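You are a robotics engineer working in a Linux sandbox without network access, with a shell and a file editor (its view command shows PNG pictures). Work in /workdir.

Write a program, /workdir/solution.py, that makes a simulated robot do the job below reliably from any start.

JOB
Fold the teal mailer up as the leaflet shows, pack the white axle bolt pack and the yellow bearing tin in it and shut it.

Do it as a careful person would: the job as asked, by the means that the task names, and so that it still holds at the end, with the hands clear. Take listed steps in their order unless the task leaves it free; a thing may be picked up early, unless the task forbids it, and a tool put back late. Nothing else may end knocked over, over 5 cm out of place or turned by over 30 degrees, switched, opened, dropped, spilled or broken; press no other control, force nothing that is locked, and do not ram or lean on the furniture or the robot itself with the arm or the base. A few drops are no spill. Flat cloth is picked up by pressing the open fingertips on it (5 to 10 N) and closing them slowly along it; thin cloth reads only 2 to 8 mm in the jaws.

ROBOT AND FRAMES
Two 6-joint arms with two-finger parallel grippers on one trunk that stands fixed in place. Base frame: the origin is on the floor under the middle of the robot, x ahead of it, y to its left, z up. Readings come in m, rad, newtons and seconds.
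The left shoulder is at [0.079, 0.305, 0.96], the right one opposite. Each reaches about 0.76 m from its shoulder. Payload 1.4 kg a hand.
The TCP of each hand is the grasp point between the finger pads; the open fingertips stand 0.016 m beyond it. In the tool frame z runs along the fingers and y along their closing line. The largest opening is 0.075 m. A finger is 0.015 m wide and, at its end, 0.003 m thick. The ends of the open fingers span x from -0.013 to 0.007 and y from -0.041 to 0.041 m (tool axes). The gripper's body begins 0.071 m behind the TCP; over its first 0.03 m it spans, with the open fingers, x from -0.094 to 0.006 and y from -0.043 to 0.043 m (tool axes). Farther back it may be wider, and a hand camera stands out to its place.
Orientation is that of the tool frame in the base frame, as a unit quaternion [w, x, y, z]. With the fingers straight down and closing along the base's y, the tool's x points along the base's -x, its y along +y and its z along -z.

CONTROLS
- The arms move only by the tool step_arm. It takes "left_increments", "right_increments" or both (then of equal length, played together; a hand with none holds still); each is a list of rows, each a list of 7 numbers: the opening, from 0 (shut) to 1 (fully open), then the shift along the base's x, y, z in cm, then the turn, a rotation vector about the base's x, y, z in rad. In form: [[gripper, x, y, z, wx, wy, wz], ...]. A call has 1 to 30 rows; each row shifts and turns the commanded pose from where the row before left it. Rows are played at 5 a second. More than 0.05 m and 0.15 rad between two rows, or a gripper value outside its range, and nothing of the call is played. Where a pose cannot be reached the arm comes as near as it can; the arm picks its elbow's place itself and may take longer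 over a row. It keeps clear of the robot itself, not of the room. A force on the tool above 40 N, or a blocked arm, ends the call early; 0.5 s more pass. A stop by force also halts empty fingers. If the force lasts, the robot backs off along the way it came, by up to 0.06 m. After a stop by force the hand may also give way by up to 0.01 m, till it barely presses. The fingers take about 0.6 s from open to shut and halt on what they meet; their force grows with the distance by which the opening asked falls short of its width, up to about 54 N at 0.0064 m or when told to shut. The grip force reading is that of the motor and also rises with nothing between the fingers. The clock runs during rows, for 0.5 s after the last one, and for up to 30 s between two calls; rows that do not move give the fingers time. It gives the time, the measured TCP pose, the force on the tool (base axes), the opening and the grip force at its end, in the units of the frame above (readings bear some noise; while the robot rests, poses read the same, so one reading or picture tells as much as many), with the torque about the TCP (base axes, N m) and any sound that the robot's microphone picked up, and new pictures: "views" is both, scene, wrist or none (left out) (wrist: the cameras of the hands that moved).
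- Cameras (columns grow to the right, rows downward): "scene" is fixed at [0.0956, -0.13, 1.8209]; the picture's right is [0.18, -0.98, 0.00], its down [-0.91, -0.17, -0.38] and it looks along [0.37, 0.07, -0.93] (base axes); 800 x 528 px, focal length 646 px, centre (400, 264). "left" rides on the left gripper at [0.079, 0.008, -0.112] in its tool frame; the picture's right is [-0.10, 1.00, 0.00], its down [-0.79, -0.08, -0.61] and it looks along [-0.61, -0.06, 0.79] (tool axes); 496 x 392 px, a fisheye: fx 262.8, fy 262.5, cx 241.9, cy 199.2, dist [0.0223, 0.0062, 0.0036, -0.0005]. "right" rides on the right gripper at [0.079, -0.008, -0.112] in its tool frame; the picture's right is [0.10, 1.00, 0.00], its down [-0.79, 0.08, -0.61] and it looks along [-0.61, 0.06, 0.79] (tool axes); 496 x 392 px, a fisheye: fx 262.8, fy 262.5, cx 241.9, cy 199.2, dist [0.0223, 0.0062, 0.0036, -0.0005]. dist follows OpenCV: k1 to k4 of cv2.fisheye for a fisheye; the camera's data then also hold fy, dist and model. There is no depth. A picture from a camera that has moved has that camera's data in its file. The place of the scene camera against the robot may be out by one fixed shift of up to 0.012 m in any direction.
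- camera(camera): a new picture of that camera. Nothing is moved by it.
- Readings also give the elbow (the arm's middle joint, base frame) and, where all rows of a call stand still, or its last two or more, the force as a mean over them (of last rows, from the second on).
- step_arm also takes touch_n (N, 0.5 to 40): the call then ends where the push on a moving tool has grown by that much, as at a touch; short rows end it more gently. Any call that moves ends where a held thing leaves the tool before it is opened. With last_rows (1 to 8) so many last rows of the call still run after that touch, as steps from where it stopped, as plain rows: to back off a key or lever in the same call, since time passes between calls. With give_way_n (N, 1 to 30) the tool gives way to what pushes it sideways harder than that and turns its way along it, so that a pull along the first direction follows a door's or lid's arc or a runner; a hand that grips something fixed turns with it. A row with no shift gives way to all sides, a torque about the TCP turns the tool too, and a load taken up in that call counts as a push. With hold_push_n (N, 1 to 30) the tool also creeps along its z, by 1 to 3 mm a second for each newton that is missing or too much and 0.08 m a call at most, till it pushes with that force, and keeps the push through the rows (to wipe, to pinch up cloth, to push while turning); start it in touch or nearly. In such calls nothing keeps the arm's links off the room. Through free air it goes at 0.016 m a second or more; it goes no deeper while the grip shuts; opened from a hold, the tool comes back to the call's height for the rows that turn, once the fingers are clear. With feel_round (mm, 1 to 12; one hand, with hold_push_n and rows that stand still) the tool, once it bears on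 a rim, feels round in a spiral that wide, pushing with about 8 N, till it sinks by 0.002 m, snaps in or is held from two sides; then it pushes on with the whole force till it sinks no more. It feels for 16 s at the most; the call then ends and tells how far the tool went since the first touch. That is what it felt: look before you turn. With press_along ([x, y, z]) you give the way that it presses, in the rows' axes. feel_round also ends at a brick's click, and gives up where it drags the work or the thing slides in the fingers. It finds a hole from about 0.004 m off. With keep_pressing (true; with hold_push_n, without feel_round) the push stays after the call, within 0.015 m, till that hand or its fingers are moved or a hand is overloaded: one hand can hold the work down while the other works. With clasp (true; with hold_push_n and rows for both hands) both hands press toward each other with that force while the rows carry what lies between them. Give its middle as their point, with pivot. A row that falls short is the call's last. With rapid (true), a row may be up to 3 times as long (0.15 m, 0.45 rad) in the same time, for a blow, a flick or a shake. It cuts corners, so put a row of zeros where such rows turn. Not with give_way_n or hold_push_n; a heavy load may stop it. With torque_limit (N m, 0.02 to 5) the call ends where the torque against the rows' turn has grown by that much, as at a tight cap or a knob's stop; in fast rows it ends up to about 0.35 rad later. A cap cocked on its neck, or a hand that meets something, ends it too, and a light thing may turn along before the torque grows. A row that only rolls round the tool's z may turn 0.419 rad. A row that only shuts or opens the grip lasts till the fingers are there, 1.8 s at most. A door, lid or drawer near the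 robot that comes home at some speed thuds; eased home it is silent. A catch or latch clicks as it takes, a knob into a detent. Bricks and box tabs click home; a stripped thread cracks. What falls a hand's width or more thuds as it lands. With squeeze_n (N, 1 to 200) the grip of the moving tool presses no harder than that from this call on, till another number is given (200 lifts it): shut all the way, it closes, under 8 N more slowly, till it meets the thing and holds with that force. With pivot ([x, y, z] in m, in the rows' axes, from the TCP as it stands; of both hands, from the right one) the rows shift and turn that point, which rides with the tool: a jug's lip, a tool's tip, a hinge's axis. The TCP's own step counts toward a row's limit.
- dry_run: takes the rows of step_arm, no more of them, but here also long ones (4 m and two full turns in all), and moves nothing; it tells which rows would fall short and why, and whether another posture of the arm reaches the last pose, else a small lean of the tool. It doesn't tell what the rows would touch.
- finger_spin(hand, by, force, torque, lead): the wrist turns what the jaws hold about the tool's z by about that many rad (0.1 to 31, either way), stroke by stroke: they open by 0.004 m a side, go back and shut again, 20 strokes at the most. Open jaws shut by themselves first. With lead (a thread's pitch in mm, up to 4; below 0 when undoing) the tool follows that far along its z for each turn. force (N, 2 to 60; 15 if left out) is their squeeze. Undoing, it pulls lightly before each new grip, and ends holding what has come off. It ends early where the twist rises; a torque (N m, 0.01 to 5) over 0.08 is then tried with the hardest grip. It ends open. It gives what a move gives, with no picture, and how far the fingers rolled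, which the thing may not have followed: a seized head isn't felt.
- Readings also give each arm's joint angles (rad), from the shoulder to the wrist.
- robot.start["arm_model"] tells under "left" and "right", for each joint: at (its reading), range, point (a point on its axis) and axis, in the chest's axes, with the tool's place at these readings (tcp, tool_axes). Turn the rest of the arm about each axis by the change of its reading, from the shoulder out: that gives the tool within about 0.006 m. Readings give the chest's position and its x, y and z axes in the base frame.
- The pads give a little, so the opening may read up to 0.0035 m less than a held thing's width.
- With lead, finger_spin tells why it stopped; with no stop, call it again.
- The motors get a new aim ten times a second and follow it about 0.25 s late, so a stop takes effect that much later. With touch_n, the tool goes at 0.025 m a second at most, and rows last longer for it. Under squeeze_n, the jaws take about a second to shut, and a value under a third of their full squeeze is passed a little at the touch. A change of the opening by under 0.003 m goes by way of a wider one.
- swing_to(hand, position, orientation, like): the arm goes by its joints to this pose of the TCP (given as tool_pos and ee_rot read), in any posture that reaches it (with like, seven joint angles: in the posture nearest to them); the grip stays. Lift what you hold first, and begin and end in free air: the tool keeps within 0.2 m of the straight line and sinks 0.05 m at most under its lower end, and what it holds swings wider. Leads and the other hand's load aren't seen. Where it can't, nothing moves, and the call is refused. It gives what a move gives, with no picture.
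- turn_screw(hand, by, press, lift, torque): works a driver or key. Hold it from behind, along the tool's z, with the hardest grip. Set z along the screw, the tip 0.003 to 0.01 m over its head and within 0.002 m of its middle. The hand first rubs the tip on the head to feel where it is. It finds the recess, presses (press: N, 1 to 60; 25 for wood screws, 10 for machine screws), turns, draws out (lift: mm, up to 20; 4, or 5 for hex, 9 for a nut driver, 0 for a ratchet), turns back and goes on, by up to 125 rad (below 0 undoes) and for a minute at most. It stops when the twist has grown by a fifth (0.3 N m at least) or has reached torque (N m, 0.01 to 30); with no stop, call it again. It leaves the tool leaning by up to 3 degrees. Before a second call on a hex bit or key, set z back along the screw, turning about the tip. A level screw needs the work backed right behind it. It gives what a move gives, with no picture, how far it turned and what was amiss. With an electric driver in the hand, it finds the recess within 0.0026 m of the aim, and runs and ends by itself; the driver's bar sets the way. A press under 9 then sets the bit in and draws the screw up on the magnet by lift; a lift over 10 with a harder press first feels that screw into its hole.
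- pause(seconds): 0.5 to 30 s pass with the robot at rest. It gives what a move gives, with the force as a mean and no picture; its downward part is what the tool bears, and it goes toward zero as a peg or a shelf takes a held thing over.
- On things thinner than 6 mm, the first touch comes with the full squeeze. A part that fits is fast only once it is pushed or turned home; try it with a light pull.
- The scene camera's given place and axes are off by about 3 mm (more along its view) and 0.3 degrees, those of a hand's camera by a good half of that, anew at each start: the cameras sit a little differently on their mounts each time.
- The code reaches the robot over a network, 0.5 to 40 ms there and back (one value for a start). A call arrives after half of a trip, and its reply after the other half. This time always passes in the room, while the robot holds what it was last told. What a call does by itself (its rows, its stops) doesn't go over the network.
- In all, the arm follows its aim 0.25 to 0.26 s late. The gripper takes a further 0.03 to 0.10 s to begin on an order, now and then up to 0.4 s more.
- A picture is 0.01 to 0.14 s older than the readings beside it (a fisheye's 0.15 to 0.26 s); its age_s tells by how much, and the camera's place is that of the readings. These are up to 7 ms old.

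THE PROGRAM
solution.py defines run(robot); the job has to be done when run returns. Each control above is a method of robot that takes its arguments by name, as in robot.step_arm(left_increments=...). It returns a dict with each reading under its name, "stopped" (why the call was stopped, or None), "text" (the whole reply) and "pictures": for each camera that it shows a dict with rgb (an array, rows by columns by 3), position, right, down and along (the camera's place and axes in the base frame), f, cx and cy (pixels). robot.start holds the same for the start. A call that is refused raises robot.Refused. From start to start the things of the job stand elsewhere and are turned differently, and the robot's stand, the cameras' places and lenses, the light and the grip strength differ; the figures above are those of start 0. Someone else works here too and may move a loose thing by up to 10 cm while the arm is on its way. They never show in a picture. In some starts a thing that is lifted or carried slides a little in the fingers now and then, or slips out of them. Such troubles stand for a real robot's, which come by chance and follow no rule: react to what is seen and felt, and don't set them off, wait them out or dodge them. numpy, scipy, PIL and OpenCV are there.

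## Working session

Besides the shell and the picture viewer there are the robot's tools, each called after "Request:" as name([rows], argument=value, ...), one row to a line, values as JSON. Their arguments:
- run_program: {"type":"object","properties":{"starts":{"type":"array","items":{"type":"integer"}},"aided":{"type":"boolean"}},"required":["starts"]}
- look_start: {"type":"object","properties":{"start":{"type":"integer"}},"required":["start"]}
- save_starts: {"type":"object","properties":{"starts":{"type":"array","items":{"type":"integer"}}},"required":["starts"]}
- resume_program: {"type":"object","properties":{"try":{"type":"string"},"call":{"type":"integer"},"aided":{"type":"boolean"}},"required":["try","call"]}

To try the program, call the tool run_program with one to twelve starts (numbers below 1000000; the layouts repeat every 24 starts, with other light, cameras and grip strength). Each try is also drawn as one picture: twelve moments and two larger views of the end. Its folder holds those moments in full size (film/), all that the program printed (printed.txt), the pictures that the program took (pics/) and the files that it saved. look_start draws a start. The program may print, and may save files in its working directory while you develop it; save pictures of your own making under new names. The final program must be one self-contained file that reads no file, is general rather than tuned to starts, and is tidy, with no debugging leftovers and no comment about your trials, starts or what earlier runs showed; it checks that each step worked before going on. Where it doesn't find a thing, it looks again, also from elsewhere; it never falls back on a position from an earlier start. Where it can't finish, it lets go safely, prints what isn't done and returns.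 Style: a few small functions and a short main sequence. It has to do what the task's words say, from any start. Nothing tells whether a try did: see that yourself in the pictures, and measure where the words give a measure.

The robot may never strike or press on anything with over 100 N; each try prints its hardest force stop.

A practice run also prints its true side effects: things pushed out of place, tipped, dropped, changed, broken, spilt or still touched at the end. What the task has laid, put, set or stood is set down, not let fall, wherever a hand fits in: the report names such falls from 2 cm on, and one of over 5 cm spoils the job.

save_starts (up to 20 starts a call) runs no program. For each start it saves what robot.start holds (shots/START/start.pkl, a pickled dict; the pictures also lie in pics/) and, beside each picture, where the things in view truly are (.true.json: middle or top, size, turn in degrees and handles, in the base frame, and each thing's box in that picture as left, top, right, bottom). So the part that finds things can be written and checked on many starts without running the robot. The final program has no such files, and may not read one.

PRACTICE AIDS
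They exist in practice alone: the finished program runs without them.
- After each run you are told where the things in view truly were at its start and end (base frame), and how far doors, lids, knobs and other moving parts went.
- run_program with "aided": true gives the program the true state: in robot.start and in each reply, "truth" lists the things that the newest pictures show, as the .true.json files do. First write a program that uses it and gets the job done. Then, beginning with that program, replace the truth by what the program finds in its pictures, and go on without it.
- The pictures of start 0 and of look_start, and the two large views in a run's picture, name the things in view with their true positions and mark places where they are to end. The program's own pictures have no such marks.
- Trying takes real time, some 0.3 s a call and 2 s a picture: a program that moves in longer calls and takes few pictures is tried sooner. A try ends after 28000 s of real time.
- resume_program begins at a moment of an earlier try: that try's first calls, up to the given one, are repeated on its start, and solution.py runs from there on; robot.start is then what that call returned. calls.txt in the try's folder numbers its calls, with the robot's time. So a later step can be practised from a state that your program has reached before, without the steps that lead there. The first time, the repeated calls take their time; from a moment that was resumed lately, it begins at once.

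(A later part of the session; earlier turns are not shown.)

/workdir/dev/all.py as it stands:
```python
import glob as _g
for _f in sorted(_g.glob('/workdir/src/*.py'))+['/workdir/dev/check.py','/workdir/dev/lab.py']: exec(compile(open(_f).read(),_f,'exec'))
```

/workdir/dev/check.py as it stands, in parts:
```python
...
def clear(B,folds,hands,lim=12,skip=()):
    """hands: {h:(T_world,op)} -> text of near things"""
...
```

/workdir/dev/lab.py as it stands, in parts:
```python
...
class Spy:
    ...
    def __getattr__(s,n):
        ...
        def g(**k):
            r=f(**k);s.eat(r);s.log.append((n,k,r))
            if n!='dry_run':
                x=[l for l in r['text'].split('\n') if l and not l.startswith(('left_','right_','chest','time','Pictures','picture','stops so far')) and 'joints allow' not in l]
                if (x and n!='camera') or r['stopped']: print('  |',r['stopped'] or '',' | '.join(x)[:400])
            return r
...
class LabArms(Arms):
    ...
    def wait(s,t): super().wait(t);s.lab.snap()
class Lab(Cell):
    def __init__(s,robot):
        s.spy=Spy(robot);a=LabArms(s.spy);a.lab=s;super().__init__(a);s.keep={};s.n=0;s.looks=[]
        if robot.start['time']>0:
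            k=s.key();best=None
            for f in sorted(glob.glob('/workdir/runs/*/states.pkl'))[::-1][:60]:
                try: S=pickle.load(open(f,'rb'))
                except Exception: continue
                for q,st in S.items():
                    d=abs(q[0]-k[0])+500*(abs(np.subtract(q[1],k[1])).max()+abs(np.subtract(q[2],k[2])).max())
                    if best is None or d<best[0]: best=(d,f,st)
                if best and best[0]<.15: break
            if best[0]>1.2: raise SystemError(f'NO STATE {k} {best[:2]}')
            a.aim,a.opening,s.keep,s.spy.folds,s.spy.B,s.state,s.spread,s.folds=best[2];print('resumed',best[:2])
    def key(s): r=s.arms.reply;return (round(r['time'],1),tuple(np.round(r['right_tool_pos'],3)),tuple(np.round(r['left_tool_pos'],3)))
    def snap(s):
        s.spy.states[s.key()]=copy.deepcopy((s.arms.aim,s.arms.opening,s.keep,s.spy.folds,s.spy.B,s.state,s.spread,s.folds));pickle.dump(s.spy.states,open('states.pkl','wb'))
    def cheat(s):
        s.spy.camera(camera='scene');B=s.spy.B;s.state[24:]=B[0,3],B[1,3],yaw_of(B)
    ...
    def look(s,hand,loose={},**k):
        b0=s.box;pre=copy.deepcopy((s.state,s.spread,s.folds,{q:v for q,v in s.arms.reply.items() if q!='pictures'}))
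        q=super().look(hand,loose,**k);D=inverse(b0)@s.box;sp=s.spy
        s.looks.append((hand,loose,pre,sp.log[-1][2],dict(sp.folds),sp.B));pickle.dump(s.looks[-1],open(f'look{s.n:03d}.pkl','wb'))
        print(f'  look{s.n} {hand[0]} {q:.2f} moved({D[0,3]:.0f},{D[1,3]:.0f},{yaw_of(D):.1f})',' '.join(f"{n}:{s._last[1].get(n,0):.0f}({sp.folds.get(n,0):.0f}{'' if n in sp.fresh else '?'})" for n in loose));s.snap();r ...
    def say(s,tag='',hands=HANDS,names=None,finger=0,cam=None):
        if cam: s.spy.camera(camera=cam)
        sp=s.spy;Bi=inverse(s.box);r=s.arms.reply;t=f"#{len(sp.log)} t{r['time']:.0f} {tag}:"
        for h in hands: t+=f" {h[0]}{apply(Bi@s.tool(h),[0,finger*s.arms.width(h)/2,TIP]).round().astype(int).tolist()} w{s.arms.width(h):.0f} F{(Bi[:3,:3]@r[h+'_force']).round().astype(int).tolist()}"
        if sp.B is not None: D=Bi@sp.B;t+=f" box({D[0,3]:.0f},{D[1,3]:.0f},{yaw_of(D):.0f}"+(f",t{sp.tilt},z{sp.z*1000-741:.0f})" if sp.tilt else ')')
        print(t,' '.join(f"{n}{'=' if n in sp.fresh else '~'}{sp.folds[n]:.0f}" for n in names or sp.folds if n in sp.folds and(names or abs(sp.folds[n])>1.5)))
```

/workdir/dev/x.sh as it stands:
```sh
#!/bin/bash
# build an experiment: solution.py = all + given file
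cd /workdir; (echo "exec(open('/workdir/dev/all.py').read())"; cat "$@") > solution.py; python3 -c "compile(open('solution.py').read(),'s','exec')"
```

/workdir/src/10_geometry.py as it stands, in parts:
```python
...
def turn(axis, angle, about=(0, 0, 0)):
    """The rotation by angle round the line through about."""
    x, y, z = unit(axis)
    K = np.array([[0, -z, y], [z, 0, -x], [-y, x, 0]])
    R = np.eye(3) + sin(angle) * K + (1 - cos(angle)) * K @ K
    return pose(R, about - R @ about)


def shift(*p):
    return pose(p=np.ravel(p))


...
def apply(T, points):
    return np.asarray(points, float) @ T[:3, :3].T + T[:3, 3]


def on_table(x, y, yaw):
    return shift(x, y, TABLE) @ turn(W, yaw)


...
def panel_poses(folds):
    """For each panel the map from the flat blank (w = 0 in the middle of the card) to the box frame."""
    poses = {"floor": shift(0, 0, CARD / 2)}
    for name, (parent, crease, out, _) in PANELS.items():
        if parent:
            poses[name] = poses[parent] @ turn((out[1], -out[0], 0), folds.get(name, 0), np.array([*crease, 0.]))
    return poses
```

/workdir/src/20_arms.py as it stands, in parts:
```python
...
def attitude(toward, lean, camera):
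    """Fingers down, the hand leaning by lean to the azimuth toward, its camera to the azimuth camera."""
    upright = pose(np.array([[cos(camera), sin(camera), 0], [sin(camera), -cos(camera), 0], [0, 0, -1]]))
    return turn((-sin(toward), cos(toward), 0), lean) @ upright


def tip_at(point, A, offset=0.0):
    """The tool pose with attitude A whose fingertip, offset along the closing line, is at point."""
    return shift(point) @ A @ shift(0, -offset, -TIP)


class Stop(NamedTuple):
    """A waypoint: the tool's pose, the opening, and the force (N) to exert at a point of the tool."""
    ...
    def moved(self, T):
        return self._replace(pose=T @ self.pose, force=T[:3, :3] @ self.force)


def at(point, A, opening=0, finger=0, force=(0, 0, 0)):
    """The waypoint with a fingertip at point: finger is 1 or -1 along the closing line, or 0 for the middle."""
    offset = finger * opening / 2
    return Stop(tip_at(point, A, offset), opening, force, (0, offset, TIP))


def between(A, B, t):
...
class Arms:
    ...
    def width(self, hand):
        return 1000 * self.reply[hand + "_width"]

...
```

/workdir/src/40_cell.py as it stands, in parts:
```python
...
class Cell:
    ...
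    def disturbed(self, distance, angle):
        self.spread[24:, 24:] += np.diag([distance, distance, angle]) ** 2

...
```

Request:
resume_program(try="021_start4", call=15, aided=true)

```text
start 4: the program ran to its end; ended at 78 s after 88 calls; force stops 3, the hardest at 40 N; side effects: none; picture: runs/024_start4/film.png
truly, at the start (base frame, m): teal mailer middle [0.408, -0.007, 0.741], turned -87.0 degrees; white axle bolt pack middle [0.44, -0.298, 0.751], turned -17.0 degrees; teal mailer inside top [0.412, -0.006, 0.743], turned -87.0 degrees; yellow bearing tin middle [0.468, 0.393, 0.75], turned 156.0 degrees; teal mailer right front ear middle [0.325, -0.133, 0.741], turned to -0.0 degrees (shut 90.0, open 0.0); teal mailer left inner wall middle [0.398, 0.186, 0.741], turned to 0.0 degrees (shut 90.0, open 0.0); teal mailer front wall middle [0.318, -0.011, 0.741], turned to 0.0 degrees (shut 90.0, open 0.0); teal mailer left wall top middle [0.4, 0.154, 0.741], turned to 0.0 degrees (shut 90.0, open 0.0); teal mailer left front ear middle [0.313, 0.111, 0.741], turned to -0.0 degrees (shut 90.0, open 0.0); teal mailer left outer wall middle [0.402, 0.121, 0.741], turned to 0.0 degrees (shut 90.0, open 0.0); teal mailer right outer wall middle [0.415, -0.134, 0.741], turned to 0.0 degrees (shut 90.0, open 0.0); teal mailer right wall top middle [0.417, -0.167, 0.741], turned to 0.0 degrees (shut 90.0, open 0.0); teal mailer right inner wall middle [0.418, -0.199, 0.741], turned to 0.0 degrees (shut 90.0, open 0.0); teal mailer left back ear middle [0.492, 0.12, 0.741], turned to 0.0 degrees (shut 90.0, open 0.0); teal mailer right back ear middle [0.504, -0.124, 0.741], turned to 0.0 degrees (shut 90.0, open 0.0); teal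 mailer back wall middle [0.499, -0.002, 0.741], turned to -0.0 degrees (shut 90.0, open 0.0)
truly, at the end (base frame, m): teal mailer middle [0.422, -0.006, 0.742], turned -86.0 degrees; white axle bolt pack middle [0.44, -0.298, 0.751], turned -17.0 degrees; teal mailer inside top [0.426, -0.006, 0.743], turned -86.0 degrees; yellow bearing tin middle [0.468, 0.393, 0.75], turned 156.0 degrees; teal mailer front wall middle [0.331, -0.013, 0.742], turned to 0.1 degrees (shut 90.0, open 0.0); teal mailer right front ear middle [0.341, -0.135, 0.742], turned to 1.3 degrees (shut 90.0, open 0.0); teal mailer right outer wall middle [0.431, -0.134, 0.742], turned to 0.1 degrees (shut 90.0, open 0.0); teal mailer right wall top middle [0.433, -0.167, 0.742], turned to -0.0 degrees (shut 90.0, open 0.0); teal mailer back wall middle [0.513, 0.0, 0.742], turned to -0.1 degrees (shut 90.0, open 0.0); teal mailer left front ear middle [0.324, 0.109, 0.742], turned to 0.4 degrees (shut 90.0, open 0.0); teal mailer right inner wall middle [0.435, -0.199, 0.742], turned to -0.0 degrees (shut 90.0, open 0.0); teal mailer right back ear middle [0.52, -0.122, 0.742], turned to 0.0 degrees (shut 90.0, open 0.0); teal mailer left outer wall middle [0.413, 0.121, 0.742], turned to -0.0 degrees (shut 90.0, open 0.0); teal mailer left inner wall middle [0.408, 0.186, 0.742], turned to 0.1 degrees (shut 90.0, open 0.0); teal mailer left wall top middle [0.41, 0.154, 0.742], turned to 0.1 degrees (shut 90.0, open 0.0); teal mailer left back ear middle [0.503, 0.122, 0.742], turned to 0.1 degrees (shut 90.0, open 0.0)
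truly, parts that move: teal mailer right front ear turns from 90 (shut) to 0 (open) degrees: -0 at the start, -0 to 1.4 on the way, 1.3 at the end; teal mailer left inner wall turns from 90 (shut) to 0 (open) degrees: 0 at the start, 0 to 0.1 on the way, 0.1 at the end; teal mailer front wall turns from 90 (shut) to 0 (open) degrees: 0 at the start, -0.8 to 0.1 on the way, 0.1 at the end; teal mailer left wall top turns from 90 (shut) to 0 (open) degrees: 0 at the start, 0 to 0.1 on the way, 0.1 at the end; teal mailer left front ear turns from 90 (shut) to 0 (open) degrees: -0 at the start, -0 to 0.4 on the way, 0.4 at the end; teal mailer left outer wall turns from 90 (shut) to 0 (open) degrees: 0 at the start, 0 to 0.2 on the way, -0 at the end; teal mailer right outer wall turns from 90 (shut) to 0 (open) degrees: 0 at the start, 0 to 0.2 on the way, 0.1 at the end; teal mailer right wall top turns from 90 (shut) to 0 (open) degrees: 0 at the start, 0 to 0 on the way, -0 at the end
-3, 25] box(-5,15,0) front=0
    [0.29, -0.75, 0.06] 0.1 67.10000000000001 -0.024
#9 t22 8: r[46, -59, 5] w67 F[0, -3, 24] box(-5,15,0) front=0
    [0.23, -0.98, 0.04] 0.1 66.60000000000001 0.109
67 -5 20 [(0.1, 0.1), (0.1, 0.0), (0.1, 0.1), (0.1, 0.1), (0.1, 0.1), (0.1, 0.2)]
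  | stopped in row 4 (right hand): the force on the tool passed its limit at 40 N (the readings are from after the stop); the commanded pose is now the measured one stopped in row 4 (right hand): the force on the tool passed its limit at 40 N (the readings are from after the stop); the commanded pose is now the measured one
  look2 r 0.12 moved(0,0,-0.0) front:-0(-0)
#27 t35 pressed: r[43, -57, 4] w74 F[0, -5, 24] box(-5,16,0) front=0
    [0.2, -0.66, 0.06] 0.0 74.5 -0.024
#29 t36 shut: r[43, -59, 5] w67 F[1, -4, 23] box(-5,14,0) front=0
    [0.2, -0.65, 0.1] 0.1 67.4 -0.027
#31 t37 8: r[43, -60, 5] w67 F[0, -5, 24] box(-5,14,0) front=0
    [0.19, -1.04, 0.12] 0.1 67.2 0.122
68 15 20 [(0.1, 0.1), (0.1, 0.0), (0.1, 0.0), (0.1, 0.0), (0.1, 0.1), (0.1, 0.0)]
  look3 r 0.03 moved(0,0,-0.0) front:-0(-1)
#49 t51 pressed: r[41, -51, 4] w75 F[1, -3, 26] box(-5,15,0) front=0
    [0.12, 0.01, 0.01] 0.1 74.89999999999999 -0.026
#51 t52 shut: r[42, -54, 4] w68 F[2, -3, 24] box(-4,12,0) front=0
    [0.12, -0.15, -0.01] 6.8 67.5 -0.029
#53 t53 8: r[42, -55, 5] w65 F[1, -2, 24] box(-4,12,0) front=0
    [0.18, -0.97, 0.05] 0.1 65.4 0.102
66 15 20 [(0.1, 0.0), (0.1, 0.1), (0.1, 0.0), (0.1, 0.0), (0.1, 0.0), (0.1, 0.1)]
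  look4 r 0.09 moved(0,0,-0.0) front:-0(-0)
#71 t68 pressed: r[43, -52, 1] w75 F[2, -5, 36] box(-4,12,0) front=0
    [0.35, -0.31, 0.15] 0.1 75.0 -0.016
  | stopped in row 1 (right hand): the force on the tool passed its limit at 40 N (the readings are from after the stop); the commanded pose is now the measured one stopped in row 1 (right hand): the force on the tool passed its limit at 40 N (the readings are from after the stop); the commanded pose is now the measured one
#73 t69 shut: r[47, -56, 7] w72 F[0, 0, 1] box(-4,10,0) front=0
    [-0.05, -0.01, 0.02] 0.0 71.6 -0.018
#75 t70 8: r[48, -61, 0] w66 F[2, -5, 39] box(-4,10,0) front=0
    [0.47, -1.62, 0.11] 0.1 65.9 0.147
  | stopped (right hand): the arm was blocked (hand on something outside); the commanded pose is now the measured one stopped (right hand): the arm was blocked (hand on something outside); the commanded pose is now the measured one
67 15 32 [(0.1, 0.1), (0.1, 0.1), (0.1, 0.0), (0.1, 0.1), (0.1, 0.0), (0.1, 0.0)]
```

```bash
cd /workdir && sed -i "s/print('  |',r\['stopped'\] or '',' | '.join(x)\[:400\])/print('  |',(r['stopped'] or ' | '.join(x))[:150])/" dev/lab.py && cat > dev/e10.py <<'E'
def pinch(c,hand,name,crease,o,L,inner,tilts,extra=2.,N=20):
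    out=np.array([cos(o),sin(o),0]);A=attitude(o,2.3,o-90*inner);crease=np.array([*crease,3.])
    back=JAW-L-4;p=crease-back*out;ax=np.cross(out,W)
    def P(ph,w,g,n,off,d=0): q=p+d*out;return Stop(turn(ax,ph,q)@tip_at(q,A,inner*w/2),g,(0,0,-n),(0,inner*off,TIP))
    def say(t): c.say(t,[hand],[name],inner,hand);print('   ',c.arms.reply[hand+'_moment'],c.arms.reply[hand+'_gripper_force'],round(c.arms.width(hand),1))
    c.go({hand:[at(p+50*W,A,75,inner),at(p+12*W,A,75,inner)]});c.disturbed(3,1);c.look(hand,{name:1})
    c.go({hand:[P(0,75,75,0,0),P(0,75,75,N,-8)]},step=8);say('pressed')
    g=JAW-4-extra
    c.go({hand:[P(0,71,g,N,-8)]*4},step=8);say('shut')
    for t in tilts:
        g2=g-L*(1-cos(t*.2))
        c.go({hand:[P(t,70,g,N,38)]},step=20);say(f'{t}')
    c.go({hand:[P(t,75,75,N,38),P(t,75,75,N,38),P(t,75,75,0,38),P(t,75,75,0,38).moved(shift(0,0,50))]});say('free')
def run(robot):
    c=Lab(robot)
    c.go({'right':[at((45,-49,60),attitude(0,0,0),75,-1)]})
    pinch(c,'right','right front ear',(95,-85),0,57,1,(8,16,24,32,40))
    pinch(c,'right','right inner',(164,0),0,57.5,1,(8,16,24,32))
    c.go({'right':[at((250,-49,150),attitude(0,0,-90),75)]})
    pinch(c,'left','front',(-45,-61.5),-90,59,1,(4,4,4,8,8,8))
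E
dev/x.sh dev/e10.py
```

```text
(no output)
```

Request:
resume_program(try="021_start4", call=15, aided=true)

```text
start 4: the program ran to its end; ended at 57 s after 59 calls; force stops 0; side effects: none; picture: runs/025_start4/film.png
truly, at the start (base frame, m): teal mailer middle [0.408, -0.007, 0.741], turned -87.0 degrees; white axle bolt pack middle [0.44, -0.298, 0.751], turned -17.0 degrees; teal mailer inside top [0.412, -0.006, 0.743], turned -87.0 degrees; yellow bearing tin middle [0.468, 0.393, 0.75], turned 156.0 degrees; teal mailer right front ear middle [0.325, -0.133, 0.741], turned to -0.0 degrees (shut 90.0, open 0.0); teal mailer left inner wall middle [0.398, 0.186, 0.741], turned to 0.0 degrees (shut 90.0, open 0.0); teal mailer front wall middle [0.318, -0.011, 0.741], turned to 0.0 degrees (shut 90.0, open 0.0); teal mailer left wall top middle [0.4, 0.154, 0.741], turned to 0.0 degrees (shut 90.0, open 0.0); teal mailer left front ear middle [0.313, 0.111, 0.741], turned to -0.0 degrees (shut 90.0, open 0.0); teal mailer left outer wall middle [0.402, 0.121, 0.741], turned to 0.0 degrees (shut 90.0, open 0.0); teal mailer right outer wall middle [0.415, -0.134, 0.741], turned to 0.0 degrees (shut 90.0, open 0.0); teal mailer right wall top middle [0.417, -0.167, 0.741], turned to 0.0 degrees (shut 90.0, open 0.0); teal mailer right inner wall middle [0.418, -0.199, 0.741], turned to 0.0 degrees (shut 90.0, open 0.0); teal mailer left back ear middle [0.492, 0.12, 0.741], turned to 0.0 degrees (shut 90.0, open 0.0); teal mailer right back ear middle [0.504, -0.124, 0.741], turned to 0.0 degrees (shut 90.0, open 0.0); teal mailer back wall middle [0.499, -0.002, 0.741], turned to -0.0 degrees (shut 90.0, open 0.0)
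truly, at the end (base frame, m): teal mailer middle [0.406, -0.009, 0.742], turned -87.0 degrees; white axle bolt pack middle [0.44, -0.298, 0.751], turned -17.0 degrees; teal mailer inside top [0.41, -0.009, 0.743], turned -87.0 degrees; yellow bearing tin middle [0.468, 0.393, 0.75], turned 156.0 degrees; teal mailer front wall middle [0.315, -0.015, 0.742], turned to 1.3 degrees (shut 90.0, open 0.0); teal mailer left front ear middle [0.309, 0.107, 0.742], turned to 0.0 degrees (shut 90.0, open 0.0); teal mailer left outer wall middle [0.398, 0.118, 0.742], turned to 0.0 degrees (shut 90.0, open 0.0); teal mailer left wall top middle [0.397, 0.151, 0.742], turned to -0.0 degrees (shut 90.0, open 0.0); teal mailer right inner wall middle [0.417, -0.202, 0.743], turned to -1.5 degrees (shut 90.0, open 0.0); teal mailer right front ear middle [0.324, -0.136, 0.747], turned to 10.1 degrees (shut 90.0, open 0.0); teal mailer left inner wall middle [0.395, 0.183, 0.742], turned to -0.0 degrees (shut 90.0, open 0.0); teal mailer right wall top middle [0.415, -0.17, 0.742], turned to 3.2 degrees (shut 90.0, open 0.0); teal mailer back wall middle [0.497, -0.004, 0.742], turned to -0.0 degrees (shut 90.0, open 0.0); teal mailer left back ear middle [0.488, 0.118, 0.742], turned to 0.0 degrees (shut 90.0, open 0.0); teal mailer right outer wall middle [0.414, -0.137, 0.742], turned to 0.1 degrees (shut 90.0, open 0.0); teal mailer right back ear middle [0.503, -0.126, 0.742], turned to 0.0 degrees (shut 90.0, open 0.0)
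truly, parts that move: teal mailer right front ear turns from 90 (shut) to 0 (open) degrees: -0 at the start, -0 to 29.1 on the way, 10.1 at the end; teal mailer left inner wall turns from 90 (shut) to 0 (open) degrees: 0 at the start, 0 to 0 on the way, -0 at the end; teal mailer front wall turns from 90 (shut) to 0 (open) degrees: 0 at the start, 0 to 1.4 on the way, 1.3 at the end; teal mailer left wall top turns from 90 (shut) to 0 (open) degrees: 0 at the start, 0 to 0 on the way, -0 at the end; teal mailer left front ear turns from 90 (shut) to 0 (open) degrees: -0 at the start, -0 to -0 on the way, 0 at the end; teal mailer left outer wall turns from 90 (shut) to 0 (open) degrees: 0 at the start, 0 to 0 on the way, 0 at the end; teal mailer right outer wall turns from 90 (shut) to 0 (open) degrees: 0 at the start, -0.2 to 0.1 on the way, 0.1 at the end; teal mailer right wall top turns from 90 (shut) to 0 (open) degrees: 0 at the start, 0 to 14.3 on the way, 3.2 at the end
0.1 74.9
#8 t23 shut: r[83, -85, 4] w70 F[1, -2, 23] box(-1,-3,-0) right front ear=0
    [0.11, -0.19, 0.01] 8.7 70.5
#10 t24 8: r[83, -85, 4] w70 F[2, -1, 23] box(-1,-3,-0) right front ear=9
    [1.0, -0.08, 0.08] 6.5 70.0
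#12 t25 16: r[82, -85, 5] w69 F[2, -3, 22] box(-1,-3,-0) right front ear=20
    [0.99, -0.15, 0.06] 2.5 69.4
#14 t25 24: r[82, -85, 6] w69 F[1, -1, 23] box(-1,-3,-0) right front ear=29
    [0.94, -0.09, 0.0] 0.0 68.6
#16 t26 32: r[81, -85, 6] w68 F[2, -3, 21] box(-1,-3,-0) right front ear=10
    [0.75, -0.14, -0.07] 0.0 68.0
#18 t27 40: r[80, -86, 7] w68 F[2, -2, 22] box(-1,-3,-0) right front ear=10
    [0.66, -0.1, -0.02] 0.1 67.6
#20 t28 free: r[83, -85, 50] w75 F[-3, 4, -2] box(-1,-3,-0) right front ear=10
    [0.01, -0.03, 0.04] 0.0 74.8
  look2 r 0.87 moved(1,-1,0.1) right inner:0(-0)
#25 t34 pressed: r[150, 1, 3] w74 F[0, -3, 22] box(-3,-2,-1) right inner=-0
    [-0.27, -0.24, -0.05] 0.0 74.4
#27 t36 shut: r[152, 0, 3] w70 F[1, -2, 22] box(-2,-2,-1) right inner=-0
    [-0.15, -0.22, 0.0] 6.5 70.0
#29 t37 8: r[152, 1, 4] w70 F[2, -2, 22] box(-2,-2,-1) right inner=4
    [1.08, -0.18, 0.01] 5.3 69.5
#31 t37 16: r[151, 1, 4] w69 F[2, -4, 22] box(-2,-2,-1) right inner=9
    [0.9, -0.26, -0.08] 2.8 69.2
#33 t38 24: r[151, 1, 5] w69 F[1, -3, 21] box(-2,-2,-1) right inner=13
    [0.87, -0.19, 0.04] 0.0 68.6
#35 t39 32: r[150, 1, 5] w68 F[1, -2, 21] box(-2,-2,-1) right inner=-2
    [0.68, -0.17, 0.01] 0.1 67.8
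#37 t41 free: r[153, -1, 51] w75 F[-2, 5, -1] box(-2,-2,-1) right inner=-2
    [-0.02, -0.05, 0.02] 0.0 74.7
  look3 l 0.82 moved(2,-2,0.1) front:0(0)
#43 t49 pressed: l[-45, -52, 2] w75 F[-1, -1, 22] box(-4,0,-1) front=0
    [-0.14, 0.36, 0.01] 0.0 74.9
#45 t50 shut: l[-46, -53, 2] w70 F[-1, -1, 22] box(-4,-2,-1) front=0
    [-0.06, -0.07, 0.04] 5.5 69.8
#47 t51 4: l[-46, -53, 1] w69 F[-1, -4, 22] box(-4,-2,-1) front=1
    [0.1, -0.93, 0.12] 0.3 68.9
#49 t52 4: l[-46, -53, 1] w69 F[0, -2, 22] box(-4,-2,-1) front=1
    [0.11, -0.89, 0.0] 0.0 68.9
#51 t53 4: l[-46, -53, 1] w69 F[1, -3, 22] box(-4,-2,-1) front=1
    [0.13, -0.86, 0.03] 0.0 68.9
#53 t54 8: l[-46, -53, 1] w69 F[-1, -3, 22] box(-4,-2,-1) front=1
    [0.06, -0.85, 0.06] 0.0 68.9
#55 t54 8: l[-46, -53, 2] w69 F[0, -2, 21] box(-4,-2,-1) front=1
    [0.08, -0.83, 0.03] 0.0 68.8
#57 t55 8: l[-46, -53, 2] w69 F[0, -2, 21] box(-4,-2,-1) front=1
    [0.1, -0.82, -0.02] 0.0 68.8
#59 t57 free: l[-46, -50, 51] w75 F[0, -2, -3] box(-4,-2,-1) front=1
    [-0.03, -0.06, 0.03] 0.1 74.6
```

```bash
cd /workdir && cat $(ls -d runs/* | tail -1)/printed.txt | head -40
```

```text
resumed (np.float64(0.5000000000000004), '/workdir/runs/021_start4/states.pkl')
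  look1 r 0.88 moved(-0,0,-0.1) right front ear:0(-0)
#6 t22 pressed: r[81, -85, 4] w75 F[0, -1, 22] box(-2,-3,-0) right front ear=0
    [-0.16, -0.14, 0.07] 0.1 74.9
#8 t23 shut: r[83, -85, 4] w70 F[1, -2, 23] box(-1,-3,-0) right front ear=0
    [0.11, -0.19, 0.01] 8.7 70.5
#10 t24 8: r[83, -85, 4] w70 F[2, -1, 23] box(-1,-3,-0) right front ear=9
    [1.0, -0.08, 0.08] 6.5 70.0
#12 t25 16: r[82, -85, 5] w69 F[2, -3, 22] box(-1,-3,-0) right front ear=20
    [0.99, -0.15, 0.06] 2.5 69.4
#14 t25 24: r[82, -85, 6] w69 F[1, -1, 23] box(-1,-3,-0) right front ear=29
    [0.94, -0.09, 0.0] 0.0 68.6
#16 t26 32: r[81, -85, 6] w68 F[2, -3, 21] box(-1,-3,-0) right front ear=10
    [0.75, -0.14, -0.07] 0.0 68.0
#18 t27 40: r[80, -86, 7] w68 F[2, -2, 22] box(-1,-3,-0) right front ear=10
    [0.66, -0.1, -0.02] 0.1 67.6
#20 t28 free: r[83, -85, 50] w75 F[-3, 4, -2] box(-1,-3,-0) right front ear=10
    [0.01, -0.03, 0.04] 0.0 74.8
  look2 r 0.87 moved(1,-1,0.1) right inner:0(-0)
#25 t34 pressed: r[150, 1, 3] w74 F[0, -3, 22] box(-3,-2,-1) right inner=-0
    [-0.27, -0.24, -0.05] 0.0 74.4
#27 t36 shut: r[152, 0, 3] w70 F[1, -2, 22] box(-2,-2,-1) right inner=-0
    [-0.15, -0.22, 0.0] 6.5 70.0
#29 t37 8: r[152, 1, 4] w70 F[2, -2, 22] box(-2,-2,-1) right inner=4
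    [1.08, -0.18, 0.01] 5.3 69.5
#31 t37 16: r[151, 1, 4] w69 F[2, -4, 22] box(-2,-2,-1) right inner=9
    [0.9, -0.26, -0.08] 2.8 69.2
#33 t38 24: r[151, 1, 5] w69 F[1, -3, 21] box(-2,-2,-1) right inner=13
    [0.87, -0.19, 0.04] 0.0 68.6
#35 t39 32: r[150, 1, 5] w68 F[1, -2, 21] box(-2,-2,-1) right inner=-2
    [0.68, -0.17, 0.01] 0.1 67.8
#37 t41 free: r[153, -1, 51] w75 F[-2, 5, -1] box(-2,-2,-1) right inner=-2
    [-0.02, -0.05, 0.02] 0.0 74.7
  look3 l 0.82 moved(2,-2,0.1) front:0(0)
#43 t49 pressed: l[-45, -52, 2] w75 F[-1, -1, 22] box(-4,0,-1) front=0
    [-0.14, 0.36, 0.01] 0.0 74.9
#45 t50 shut: l[-46, -53, 2] w70 F[-1, -1, 22] box(-4,-2,-1) front=0
    [-0.06, -0.07, 0.04] 5.5 69.8
#47 t51 4: l[-46, -53, 1] w69 F[-1, -4, 22] box(-4,-2,-1) front=1
    [0.1, -0.93, 0.12] 0.3 68.9
```

```bash
cd /workdir && cat runs/020_start4/printed.txt | tail -14; tail -12 runs/020_start4/solution.py
```

```text
#16 t14 shut: r[45, -53, 6] w70 F[-1, -1, 24] box(-6,-4,-0) front=0
[0.19, -0.61, -0.04] 9.5
#18 t15 ph5: r[45, -53, 6] w70 F[0, -4, 24] box(-6,-4,-0) front=5
[0.26, -1.13, 0.06] 9.5
#20 t16 ph10: r[45, -53, 6] w70 F[1, -4, 23] box(-6,-4,-0) front=11
[0.28, -1.23, -0.01] 7.2
#22 t18 ph20: r[44, -52, 7] w60 F[-3, 2, 22] box(-6,-4,-0) front=5
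[0.22, -0.68, 0.16] 0.0
#24 t21 ph30: r[42, -54, 8] w26 F[0, 2, 19] box(-6,-4,-0) front=5
[0.17, -0.38, 0.12] 0.1
LIMIT right [361. -52. 775.] -9
  |  right hand out of reach, approached as far as the arm can: row 6 (row 6: joint 4 at its end (1 is at the shoulder); short by 0.006 m and 0.017 rad)
#26 t22 ph40: r[41, -61, 9] w0 F[0, 1, 8] box(-6,-9,-1) front=5
[-0.03, -0.04, 0.01] 0.0
        c.go({h:[at((s*140,-20,90),attitude(tw if s>0 else 180-tw,le,cam if s>0 else 180-cam),75)] for h,s in SIDE.items()})
        c.look('left');c.look('right')
    A=attitude(-90,2.3,0)
    c.go({'left':[at((-250,20,200),attitude(0,0,-90))],'right':[at((45,-49.5,60),A,75,-1),at((45,-49.5,12),A,75,-1)]})
    c.look('right');c.say('above',['right'],finger=-1)
    P=lambda off,N=20,g=75,v=-49.5,w=75: Stop(tip_at((45,v,3),A,-w/2),g,(0,0,-N),(0,off,TIP))
    c.go({'right':[P(-10,0),P(-10)]},step=8);c.say('pressed',['right'],['front'],-1,'right');print(c.arms.reply['right_moment'])
    c.go({'right':[P(-10,g=0,w=71)]*3+[P(-33,g=0,w=71)]},step=3,squeeze_n=9);c.say('shut',['right'],['front'],-1,'right');print(c.arms.reply['right_moment'],c.arms.reply['right_gripper_force'])
    w=c.arms.width('right')
    for ph in(5,10,20,30,40):
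        T=turn(U,-ph,np.array([45,-49.5,3]))@tip_at((45,-49.5,3),A,-w/2)
        c.go({'right':[Stop(T,0,(0,0,-20),(0,-w/2-8,TIP))]},step=6);c.say(f'ph{ph}',['right'],['front'],-1,'right');print(c.arms.reply['right_moment'],c.arms.reply['right_gripper_force'])
```

```bash
cd /workdir
python3 - <<'E'
s=open('/workdir/src/20_arms.py').read()
s=s.replace('''        return self._replace(pose=T @ self.pose, force=T[:3, :3] @ self.force)
''','''        return self._replace(pose=T @ self.pose, force=T[:3, :3] @ self.force)

    def raised(self, height):
        return self._replace(pose=shift(0, 0, height) @ self.pose, force=(0, 0, 0))

    def mirrored(self):
        flip_u, flip_y = np.diag([-1, 1, 1, 1]), np.diag([1, -1, 1, 1])
        return Stop(flip_u @ self.pose @ flip_y, self.opening, flip_u[:3, :3] @ self.force, flip_y[:3, :3] @ self.point)
''')
open('/workdir/src/20_arms.py','w').write(s)
E
cat > src/60_fold.py <<'E'


# ---------------------------------------------------------------- folding

def touching(point, way, A, opening=0, finger=0, newtons=0):
    """The waypoint at which the fingertip's foremost corner pushes on point along way."""
    ys = (-3, 3) if finger == 0 else (finger * opening / 2, finger * (opening / 2 + 3))
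    corner = max(((x, y, TIP) for x in (-4, 6) for y in ys), key=lambda c: apply(A, c) @ way)
    middle = np.array([1, np.mean(ys), TIP])
    lead = (apply(A, corner) - apply(A, middle)) @ way
    return Stop(shift(point - lead * np.asarray(way) - apply(A, middle)) @ A, opening, newtons * np.asarray(way), corner)


def pushing(panel, folds, place, A, opening=0, finger=0, newtons=0, gap=0):
    """The waypoint at which a fingertip pushes on a panel's outer face, at its place in the flat blank."""
    T = panel_poses(folds)[panel]
    return touching(apply(T, (*place, -CARD / 2 - gap)), T[:3, 2], A, opening, finger, newtons)


def holding(place, A, opening=0, newtons=20):
    """The waypoint at which the fingertips press the flat card on the table."""
    return touching(np.array([*place, CARD]), -W, A, opening, 0, newtons)


def pry_front(cell):
    """Pinches the front wall between its edge and the floor and rocks it up, which leaves a gap under it."""
    upright, toe = attitude(-90, 2.3, 0), np.array([40, -52, CARD])

    def rocked(angle, width, opening, newtons, lever):
        T = turn(U, -angle, toe) @ tip_at(toe, upright, -width / 2)
        return Stop(T, opening, (0, 0, -newtons), (0, lever, TIP))

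    cell.go({"right": [rocked(0, 73, 73, 0, 0).raised(h) for h in (50, 10)]})
    cell.look("right")
    cell.go({"right": [rocked(0, 73, 73, 0, 0), rocked(0, 73, 73, 22, -8)]}, step=8)
    cell.say("pressed", ["right"], ["front"], -1, "right")  # dev
    cell.go({"right": [rocked(0, 71, 0, 22, -8)] * 7}, squeeze_n=14)
    cell.say("shut", ["right"], ["front"], -1, "right")  # dev
    for a in (8, 16, 22):  # dev
        cell.go({"right": [rocked(a, 70, 0, 22, -36)]}, step=10)  # dev
        cell.say(f"rock {a}", ["right"], ["front"], -1, "right")  # dev
    cell.go({"right": [rocked(27, 70, 0, 22, -36)]}, step=10)
    cell.say("rocked", ["right"], ["front"], -1, "right")  # dev
    cell.go({"right": [rocked(27, 75, 75, 22, -36)] * 2 + [rocked(27, 75, 75, 0, 0).raised(h) for h in (0, 40)]},
            squeeze_n=200)
    cell.say("free", ["right"], ["front"], -1, "right")  # dev


def front_ways():
    hold = holding((-55, 5), attitude(180, 30, -150), 0)
    scoop = attitude(-70, 32, 0)
    entry = [at((25, -132, w), scoop, 40, 1) for w in (40, 2)] + [at((25, -116, 1.5), scoop, 40, 1, (0, 2, 0))]
    arc = [pushing("front", {"front": a}, (25, -61.5 - r), attitude(toward, lean, 0), 40, 1, 3.5, gap)
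           for a, r, gap, toward, lean in ((12, 51, 4, -70, 32), (25, 47, 3, -70, 32), (40, 45, 2, -70, 32),
                                           (60, 44, 0, -70, 32), (80, 44, 0, -60, 28), (100, 44, 0, -45, 22),
                                           (120, 44, 0, -25, 20), (141, 44, 0, -10, 20))]
    return hold, entry, arc


def fold_front(cell):
    hold, entry, arc = front_ways()
    cell.go({"left": [hold.raised(60), hold.raised(3), hold], "right": entry[:1]})
    cell.go({"right": entry[1:]}, step=8)
    cell.say("entry", HANDS, ["front"], 1, "right")  # dev
    cell.go({"right": arc[:3]}, step=8)
    cell.say("40", HANDS, ["front"], 1, "right")  # dev
    cell.go({"right": arc[3:]}, step=8)
    for t in (0, 3, 6, 10, 10):  # dev
        t and cell.arms.wait(t)  # dev
        cell.say(f"held +{t}", HANDS, ["front"], 1, "right")  # dev
    cell.go({"right": [stop._replace(force=(0, 0, 0)) for stop in arc[-2:2:-1]] + [arc[3].raised(70)]}, step=10)
    cell.say("free", HANDS, ["front"], 1, "right")  # dev
    cell.go({"left": [hold.raised(0), hold.raised(80)]})
E
python3 - <<'E'
s=open('/workdir/dev/lab.py').read()
s=s.replace("""F{(Bi[:3,:3]@r[h+'_force']).round().astype(int).tolist()}\"""","""g{r[h+'_gripper_force']:.0f} F{(Bi[:3,:3]@r[h+'_force']).round().astype(int).tolist()}\"""").replace("w{s.arms.width(h):.0f} g","w{s.arms.width(h):.1f}g")
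s=s.replace('''print(t,' '.join(''','''print(t.replace(', ',','),' '.join(''')
open('/workdir/dev/lab.py','w').write(s)
E
cat > dev/t.py <<'E'
exec(open('/workdir/dev/all.py').read())
hold,entry,arc=front_ways()
for x in (385,):
  B=on_table(x,0,-90)
  for a,st in zip((8,8,8,12,25,40,60,80,100,120,141),entry+arc):
    print(x,a,clear(B,{'front':a},{'left':(B@hold.pose,0),'right':(B@st.pose,st.opening)}))
E
python3 dev/t.py
```

```text
385 8 l room 1.08 (floor:0) | r room 0.75 | hands 107
385 8 l room 1.08 (floor:0) | r room 0.72 | hands 97
385 8 l room 1.08 (floor:0) | r room 0.75 [front:f+2=8] | hands 83
385 12 l room 1.08 (floor:0) | r room 0.76 [front:f+2=6] | hands 80
385 25 l room 1.08 (floor:0) | r room 0.78 [front:f+2=4] | hands 78
385 40 l room 1.08 (floor:0) | r room 0.80 [front:f+2=2] | hands 74
385 60 l room 1.08 (floor:0) | r room 0.83 [front:f+2=3] | hands 66
385 80 l room 1.08 (floor:0) | r room 0.88 [front:f+2=6] | hands 50
385 100 l room 1.08 (floor:0) | r room 1.02 [front:f+2=9] | hands 26
385 120 l room 1.08 (floor:0) | r room 1.14 [front:f+2=12] | hands 1
385 141 l room 1.08 (floor:0) [front:f-2=7] | r room 1.09 (front:-0) | hands 2
```

```bash
cd /workdir && sed -i 's/hold = holding((-55, 5), attitude(180, 30, -150), 0)/hold = holding((-60, 5), attitude(180, 35, -110), 0)/; s/(100, 44, 0, -45, 22)/(100, 44, 0, -40, 26)/; s/(120, 44, 0, -25, 20), (141, 44, 0, -10, 20)/(120, 44, 0, -25, 27), (141, 44, 0, -15, 28)/' src/60_fold.py && python3 dev/t.py | tail -4 && cat > dev/e11.py <<'E'
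def run(robot):
    c=Lab(robot)
    c.go({'right':[at((45,-49,60),attitude(0,0,0),75,-1)]})
    pry_front(c)
    fold_front(c)
    c.folds.update(c.spy.folds);c.look('right',{'front':3});c.look('left',{'front':3});c.say('end',cam='scene')
E
dev/x.sh dev/e11.py
```

```text
385 80 l room 0.97 (floor:0) | r room 0.88 [front:f+2=6] | hands 72
385 100 l room 0.97 (floor:0) | r room 0.93 [front:f+2=9] | hands 72
385 120 l room 0.97 (floor:0) | r room 0.99 (front:0) | hands 69
385 141 l room 0.97 (floor:0) [front:f-2=11] | r room 1.06 (front:0) | hands 60
```

Request:
resume_program(try="021_start4", call=15, aided=true)

```text
start 4: the program ran to its end; ended at 79 s after 40 calls; force stops 0; side effects: none; picture: runs/026_start4/film.png
truly, at the start (base frame, m): teal mailer middle [0.408, -0.007, 0.741], turned -87.0 degrees; white axle bolt pack middle [0.44, -0.298, 0.751], turned -17.0 degrees; teal mailer inside top [0.412, -0.006, 0.743], turned -87.0 degrees; yellow bearing tin middle [0.468, 0.393, 0.75], turned 156.0 degrees; teal mailer right front ear middle [0.325, -0.133, 0.741], turned to -0.0 degrees (shut 90.0, open 0.0); teal mailer left inner wall middle [0.398, 0.186, 0.741], turned to 0.0 degrees (shut 90.0, open 0.0); teal mailer front wall middle [0.318, -0.011, 0.741], turned to 0.0 degrees (shut 90.0, open 0.0); teal mailer left wall top middle [0.4, 0.154, 0.741], turned to 0.0 degrees (shut 90.0, open 0.0); teal mailer left front ear middle [0.313, 0.111, 0.741], turned to -0.0 degrees (shut 90.0, open 0.0); teal mailer left outer wall middle [0.402, 0.121, 0.741], turned to 0.0 degrees (shut 90.0, open 0.0); teal mailer right outer wall middle [0.415, -0.134, 0.741], turned to 0.0 degrees (shut 90.0, open 0.0);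 teal mailer right wall top middle [0.417, -0.167, 0.741], turned to 0.0 degrees (shut 90.0, open 0.0); teal mailer right inner wall middle [0.418, -0.199, 0.741], turned to 0.0 degrees (shut 90.0, open 0.0); teal mailer left back ear middle [0.492, 0.12, 0.741], turned to 0.0 degrees (shut 90.0, open 0.0); teal mailer right back ear middle [0.504, -0.124, 0.741], turned to 0.0 degrees (shut 90.0, open 0.0); teal mailer back wall middle [0.499, -0.002, 0.741], turned to -0.0 degrees (shut 90.0, open 0.0)
truly, at the end (base frame, m): teal mailer middle [0.428, -0.012, 0.742], turned -77.0 degrees; white axle bolt pack middle [0.44, -0.298, 0.751], turned -17.0 degrees; teal mailer inside top [0.432, -0.011, 0.743], turned -77.0 degrees; yellow bearing tin middle [0.468, 0.393, 0.75], turned 156.0 degrees; teal mailer left outer wall middle [0.399, 0.113, 0.742], turned to 0.3 degrees (shut 90.0, open 0.0); teal mailer front wall middle [0.341, -0.032, 0.75], turned to 17.9 degrees (shut 90.0, open 0.0); teal mailer left wall top middle [0.391, 0.145, 0.742], turned to -0.1 degrees (shut 90.0, open 0.0); teal mailer left front ear middle [0.314, 0.087, 0.75], turned to -0.0 degrees (shut 90.0, open 0.0); teal mailer left back ear middle [0.487, 0.128, 0.742], turned to 0.0 degrees (shut 90.0, open 0.0); teal mailer left inner wall middle [0.383, 0.176, 0.742], turned to -0.0 degrees (shut 90.0, open 0.0); teal mailer back wall middle [0.517, 0.009, 0.742], turned to -0.0 degrees (shut 90.0, open 0.0); teal mailer right front ear middle [0.37, -0.151, 0.75], turned to 0.0 degrees (shut 90.0, open 0.0); teal mailer right outer wall middle [0.458, -0.136, 0.742], turned to 0.1 degrees (shut 90.0, open 0.0); teal mailer left lid wing middle [0.58, 0.136, 0.742], turned to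 0.0 degrees (shut 90.0, open 0.0); teal mailer lid middle [0.604, 0.03, 0.742], turned to -0.0 degrees (shut 90.0, open 0.0); teal mailer right wall top middle [0.465, -0.168, 0.742], turned to -0.0 degrees (shut 90.0, open 0.0)
truly, parts that move: teal mailer right front ear turns from 90 (shut) to 0 (open) degrees: -0 at the start, -0 to -0 on the way, 0 at the end; teal mailer left inner wall turns from 90 (shut) to 0 (open) degrees: 0 at the start, 0 to 0 on the way, -0 at the end; teal mailer front wall turns from 90 (shut) to 0 (open) degrees: 0 at the start, 0 to 31.5 on the way, 17.9 at the end; teal mailer left wall top turns from 90 (shut) to 0 (open) degrees: 0 at the start, -0.1 to 0 on the way, -0.1 at the end; teal mailer left front ear turns from 90 (shut) to 0 (open) degrees: -0 at the start, -0 to -0 on the way, -0 at the end; teal mailer left outer wall turns from 90 (shut) to 0 (open) degrees: 0 at the start, 0 to 0.3 on the way, 0.3 at the end; teal mailer right outer wall turns from 90 (shut) to 0 (open) degrees: 0 at the start, 0 to 0.3 on the way, 0.1 at the end; teal mailer right wall top turns from 90 (shut) to 0 (open) degrees: 0 at the start, 0 to 0 on the way, -0 at the end
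resumed (np.float64(0.5000000000000004), '/workdir/runs/021_start4/states.pkl')
  look1 r 0.83 moved(-0,-0,-0.0) 
#6 t20 pressed: r[40,-52,5] w75.0g0 F[1,-1,27] box(-4,-2,-1) front=0
#8 t22 shut: r[41,-54,5] w68.9g11 F[0,0,26] box(-3,-4,-1) front=0
#10 t23 rock 8: r[41,-54,5] w68.5g9 F[1,-3,26] box(-3,-4,-1) front=8
#12 t25 rock 16: r[41,-54,5] w67.5g12 F[0,-3,24] box(-3,-4,-1) front=18
#14 t26 rock 22: r[40,-53,6] w67.1g8 F[2,-4,24] box(-3,-4,-1) front=25
#16 t27 rocked: r[40,-53,6] w65.8g10 F[0,-2,23] box(-3,-4,-1) front=32
#18 t29 free: r[41,-52,42] w75.0g0 F[5,-7,0] box(-3,-4,-1) front=10
#21 t34 entry: l[-68,5,1] w0.1g40 F[-5,-1,25] r[25,-115,6] w40.1g0 F[1,-2,1] box(-3,-4,-1) front=10
#23 t36 40: l[-67,5,1] w0.1g40 F[-4,0,25] r[26,-108,22] w40.3g2 F[-2,-1,-3] box(-3,-2,-1) front=26
#25 t40 held +0: l[-62,12,1] w0.1g40 F[-3,0,23] r[44,-89,20] w40.7g4 F[4,-12,3] box(2,15,8) front=29
#27 t44 held +3: l[-62,12,1] w0.1g40 F[-3,0,23] r[45,-89,20] w40.7g4 F[4,-10,4] box(3,16,8) front=29
#29 t50 held +6: l[-62,13,1] w0.1g40 F[-3,0,24] r[45,-88,20] w40.7g4 F[2,-8,4] box(3,17,8) front=28
#31 t61 held +10: l[-62,13,1] w0.1g40 F[-3,1,22] r[46,-86,20] w40.7g4 F[3,-9,3] box(3,17,9) front=28
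#33 t71 held +10: l[-62,13,1] w0.1g40 F[-3,1,23] r[46,-86,20] w40.7g4 F[3,-9,4] box(3,18,9) front=28
#35 t75 free: l[-62,13,1] w0.1g40 F[-4,0,22] r[26,-86,105] w40.2g0 F[0,0,-1] box(3,18,9) front=18
  look2 r 0.09 moved(0,0,0.0) front:18(18)
  look3 l 0.08 moved(0,0,0.0) front:18(18)
#40 t78 end: l[-60,4,83] w0.1g40 F[-1,1,0] r[26,-69,116] w40.2g0 F[0,1,-1] box(4,18,9) front=18
```

```bash
cd /workdir
python3 - <<'E'
s=open('/workdir/src/60_fold.py').read()
a=s.index('def front_ways');b=s.index('def fold_front')
s=s[:a]+'''def scooping(panel, folds, place, A, opening, finger, depth, newtons):
    """The waypoint at which a panel's edge rests on the pad, depth from the fingertip."""
    T = panel_poses(folds)[panel]
    contact, normal = np.array([0, finger * opening / 2, TIP - depth]), -finger * A[:3, 1]
    force = normal * newtons / max(normal @ T[:3, 2], .6)
    return Stop(shift(apply(T, (*place, -CARD / 2)) - apply(A, contact)) @ A, opening, force, contact)


def front_ways():
    hold = holding((-60, 5), attitude(180, 35, -110), 0)
    scoop = attitude(-75, 42, 0)
    entry = [at((25, -130, w), scoop, 40, 1) for w in (40, 2)] + [at((25, -109, 1), scoop, 40, 1)]
    arc = [scooping("front", {"front": a}, (25, -120.5), scoop, 40, 1, depth, 3) for a, depth in ((20, 9), (35, 9), (48, 10))]
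    arc += [pushing("front", {"front": a}, (25, -61.5 - r), attitude(toward, lean, 0), 40, 1, 3.7)
            for a, r, toward, lean in ((65, 46, -75, 42), (82, 44, -65, 38), (100, 44, -50, 32),
                                       (120, 44, -35, 29), (141, 44, -25, 28))]
    return hold, entry, arc


'''+s[b:]
s=s.replace('''    cell.go({"right": arc[3:]}, step=8)
''','''    cell.go({"right": arc[3:5]}, step=8)
    cell.say("82", HANDS, ["front"], 1, "right")  # dev
    cell.go({"right": arc[5:]}, step=8)
''').replace('for t in (0, 3, 6, 10, 10)','for t in (0, 10, 20)')
open('/workdir/src/60_fold.py','w').write(s)
E
grep -n "" runs/026_start4/calls.txt | sed -n 15,22p
cat > dev/e11.py <<'E'
def run(robot):
    c=Lab(robot)
    fold_front(c)
    c.folds.update(c.spy.folds);c.look('right',{'front':3});c.look('left',{'front':3});c.say('end',cam='scene')
E
dev/x.sh dev/e11.py; cat runs/026_start4/calls.txt | head -40 | tr '\n' ';'
```

```text
15:15 14.0 s pause
16:16 15.0 s step_arm
17:17 16.1 s step_arm
18:18 17.2 s pause
19:19 17.2 s camera
20:20 19.9 s step_arm
21:21 19.9 s camera
22:22 21.9 s step_arm
1 0.1 s camera;2 1.8 s step_arm;3 2.9 s pause;4 2.9 s camera;5 3.2 s camera;6 5.9 s step_arm;7 7.0 s pause;8 7.0 s camera;9 7.2 s camera;10 9.2 s step_arm;11 10.3 s pause;12 10.3 s camera;13 10.4 s camera;14 12.9 s step_arm;15 14.0 s pause;16 15.0 s step_arm;17 16.1 s step_arm;18 17.2 s pause;19 17.2 s camera;20 19.9 s step_arm;21 19.9 s camera;22 21.9 s step_arm;23 21.9 s camera;24 23.1 s step_arm;25 23.1 s camera;26 24.6 s step_arm;27 24.6 s camera;28 25.5 s step_arm;29 25.5 s camera;30 26.9 s step_arm;31 26.9 s camera;32 28.8 s step_arm;33 28.8 s camera;34 32.0 s step_arm;35 34.3 s step_arm;36 34.3 s camera;37 36.2 s step_arm;38 36.2 s camera;39 40.0 s step_arm;40 40.0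 s camera;
```

```bash
cd /workdir && python3 - <<'E'
s=open('/workdir/dev/lab.py').read()
s=s.replace("print('resumed',best[:2])","s.base=s.keep.get('calls',32);print('resumed',s.base)")
s=s.replace("s.keep={};s.n=0;","s.keep={};s.n=0;s.base=0;")
s=s.replace("    def snap(s):\n","    def snap(s):\n        s.keep['calls']=s.base+len(s.spy.log)\n")
s=s.replace('''t=f"#{len(sp.log)} t''','''s.snap();t=f"#{s.base+len(sp.log)} t''')
open('/workdir/dev/lab.py','w').write(s)
E
```

```text
(no output)
```

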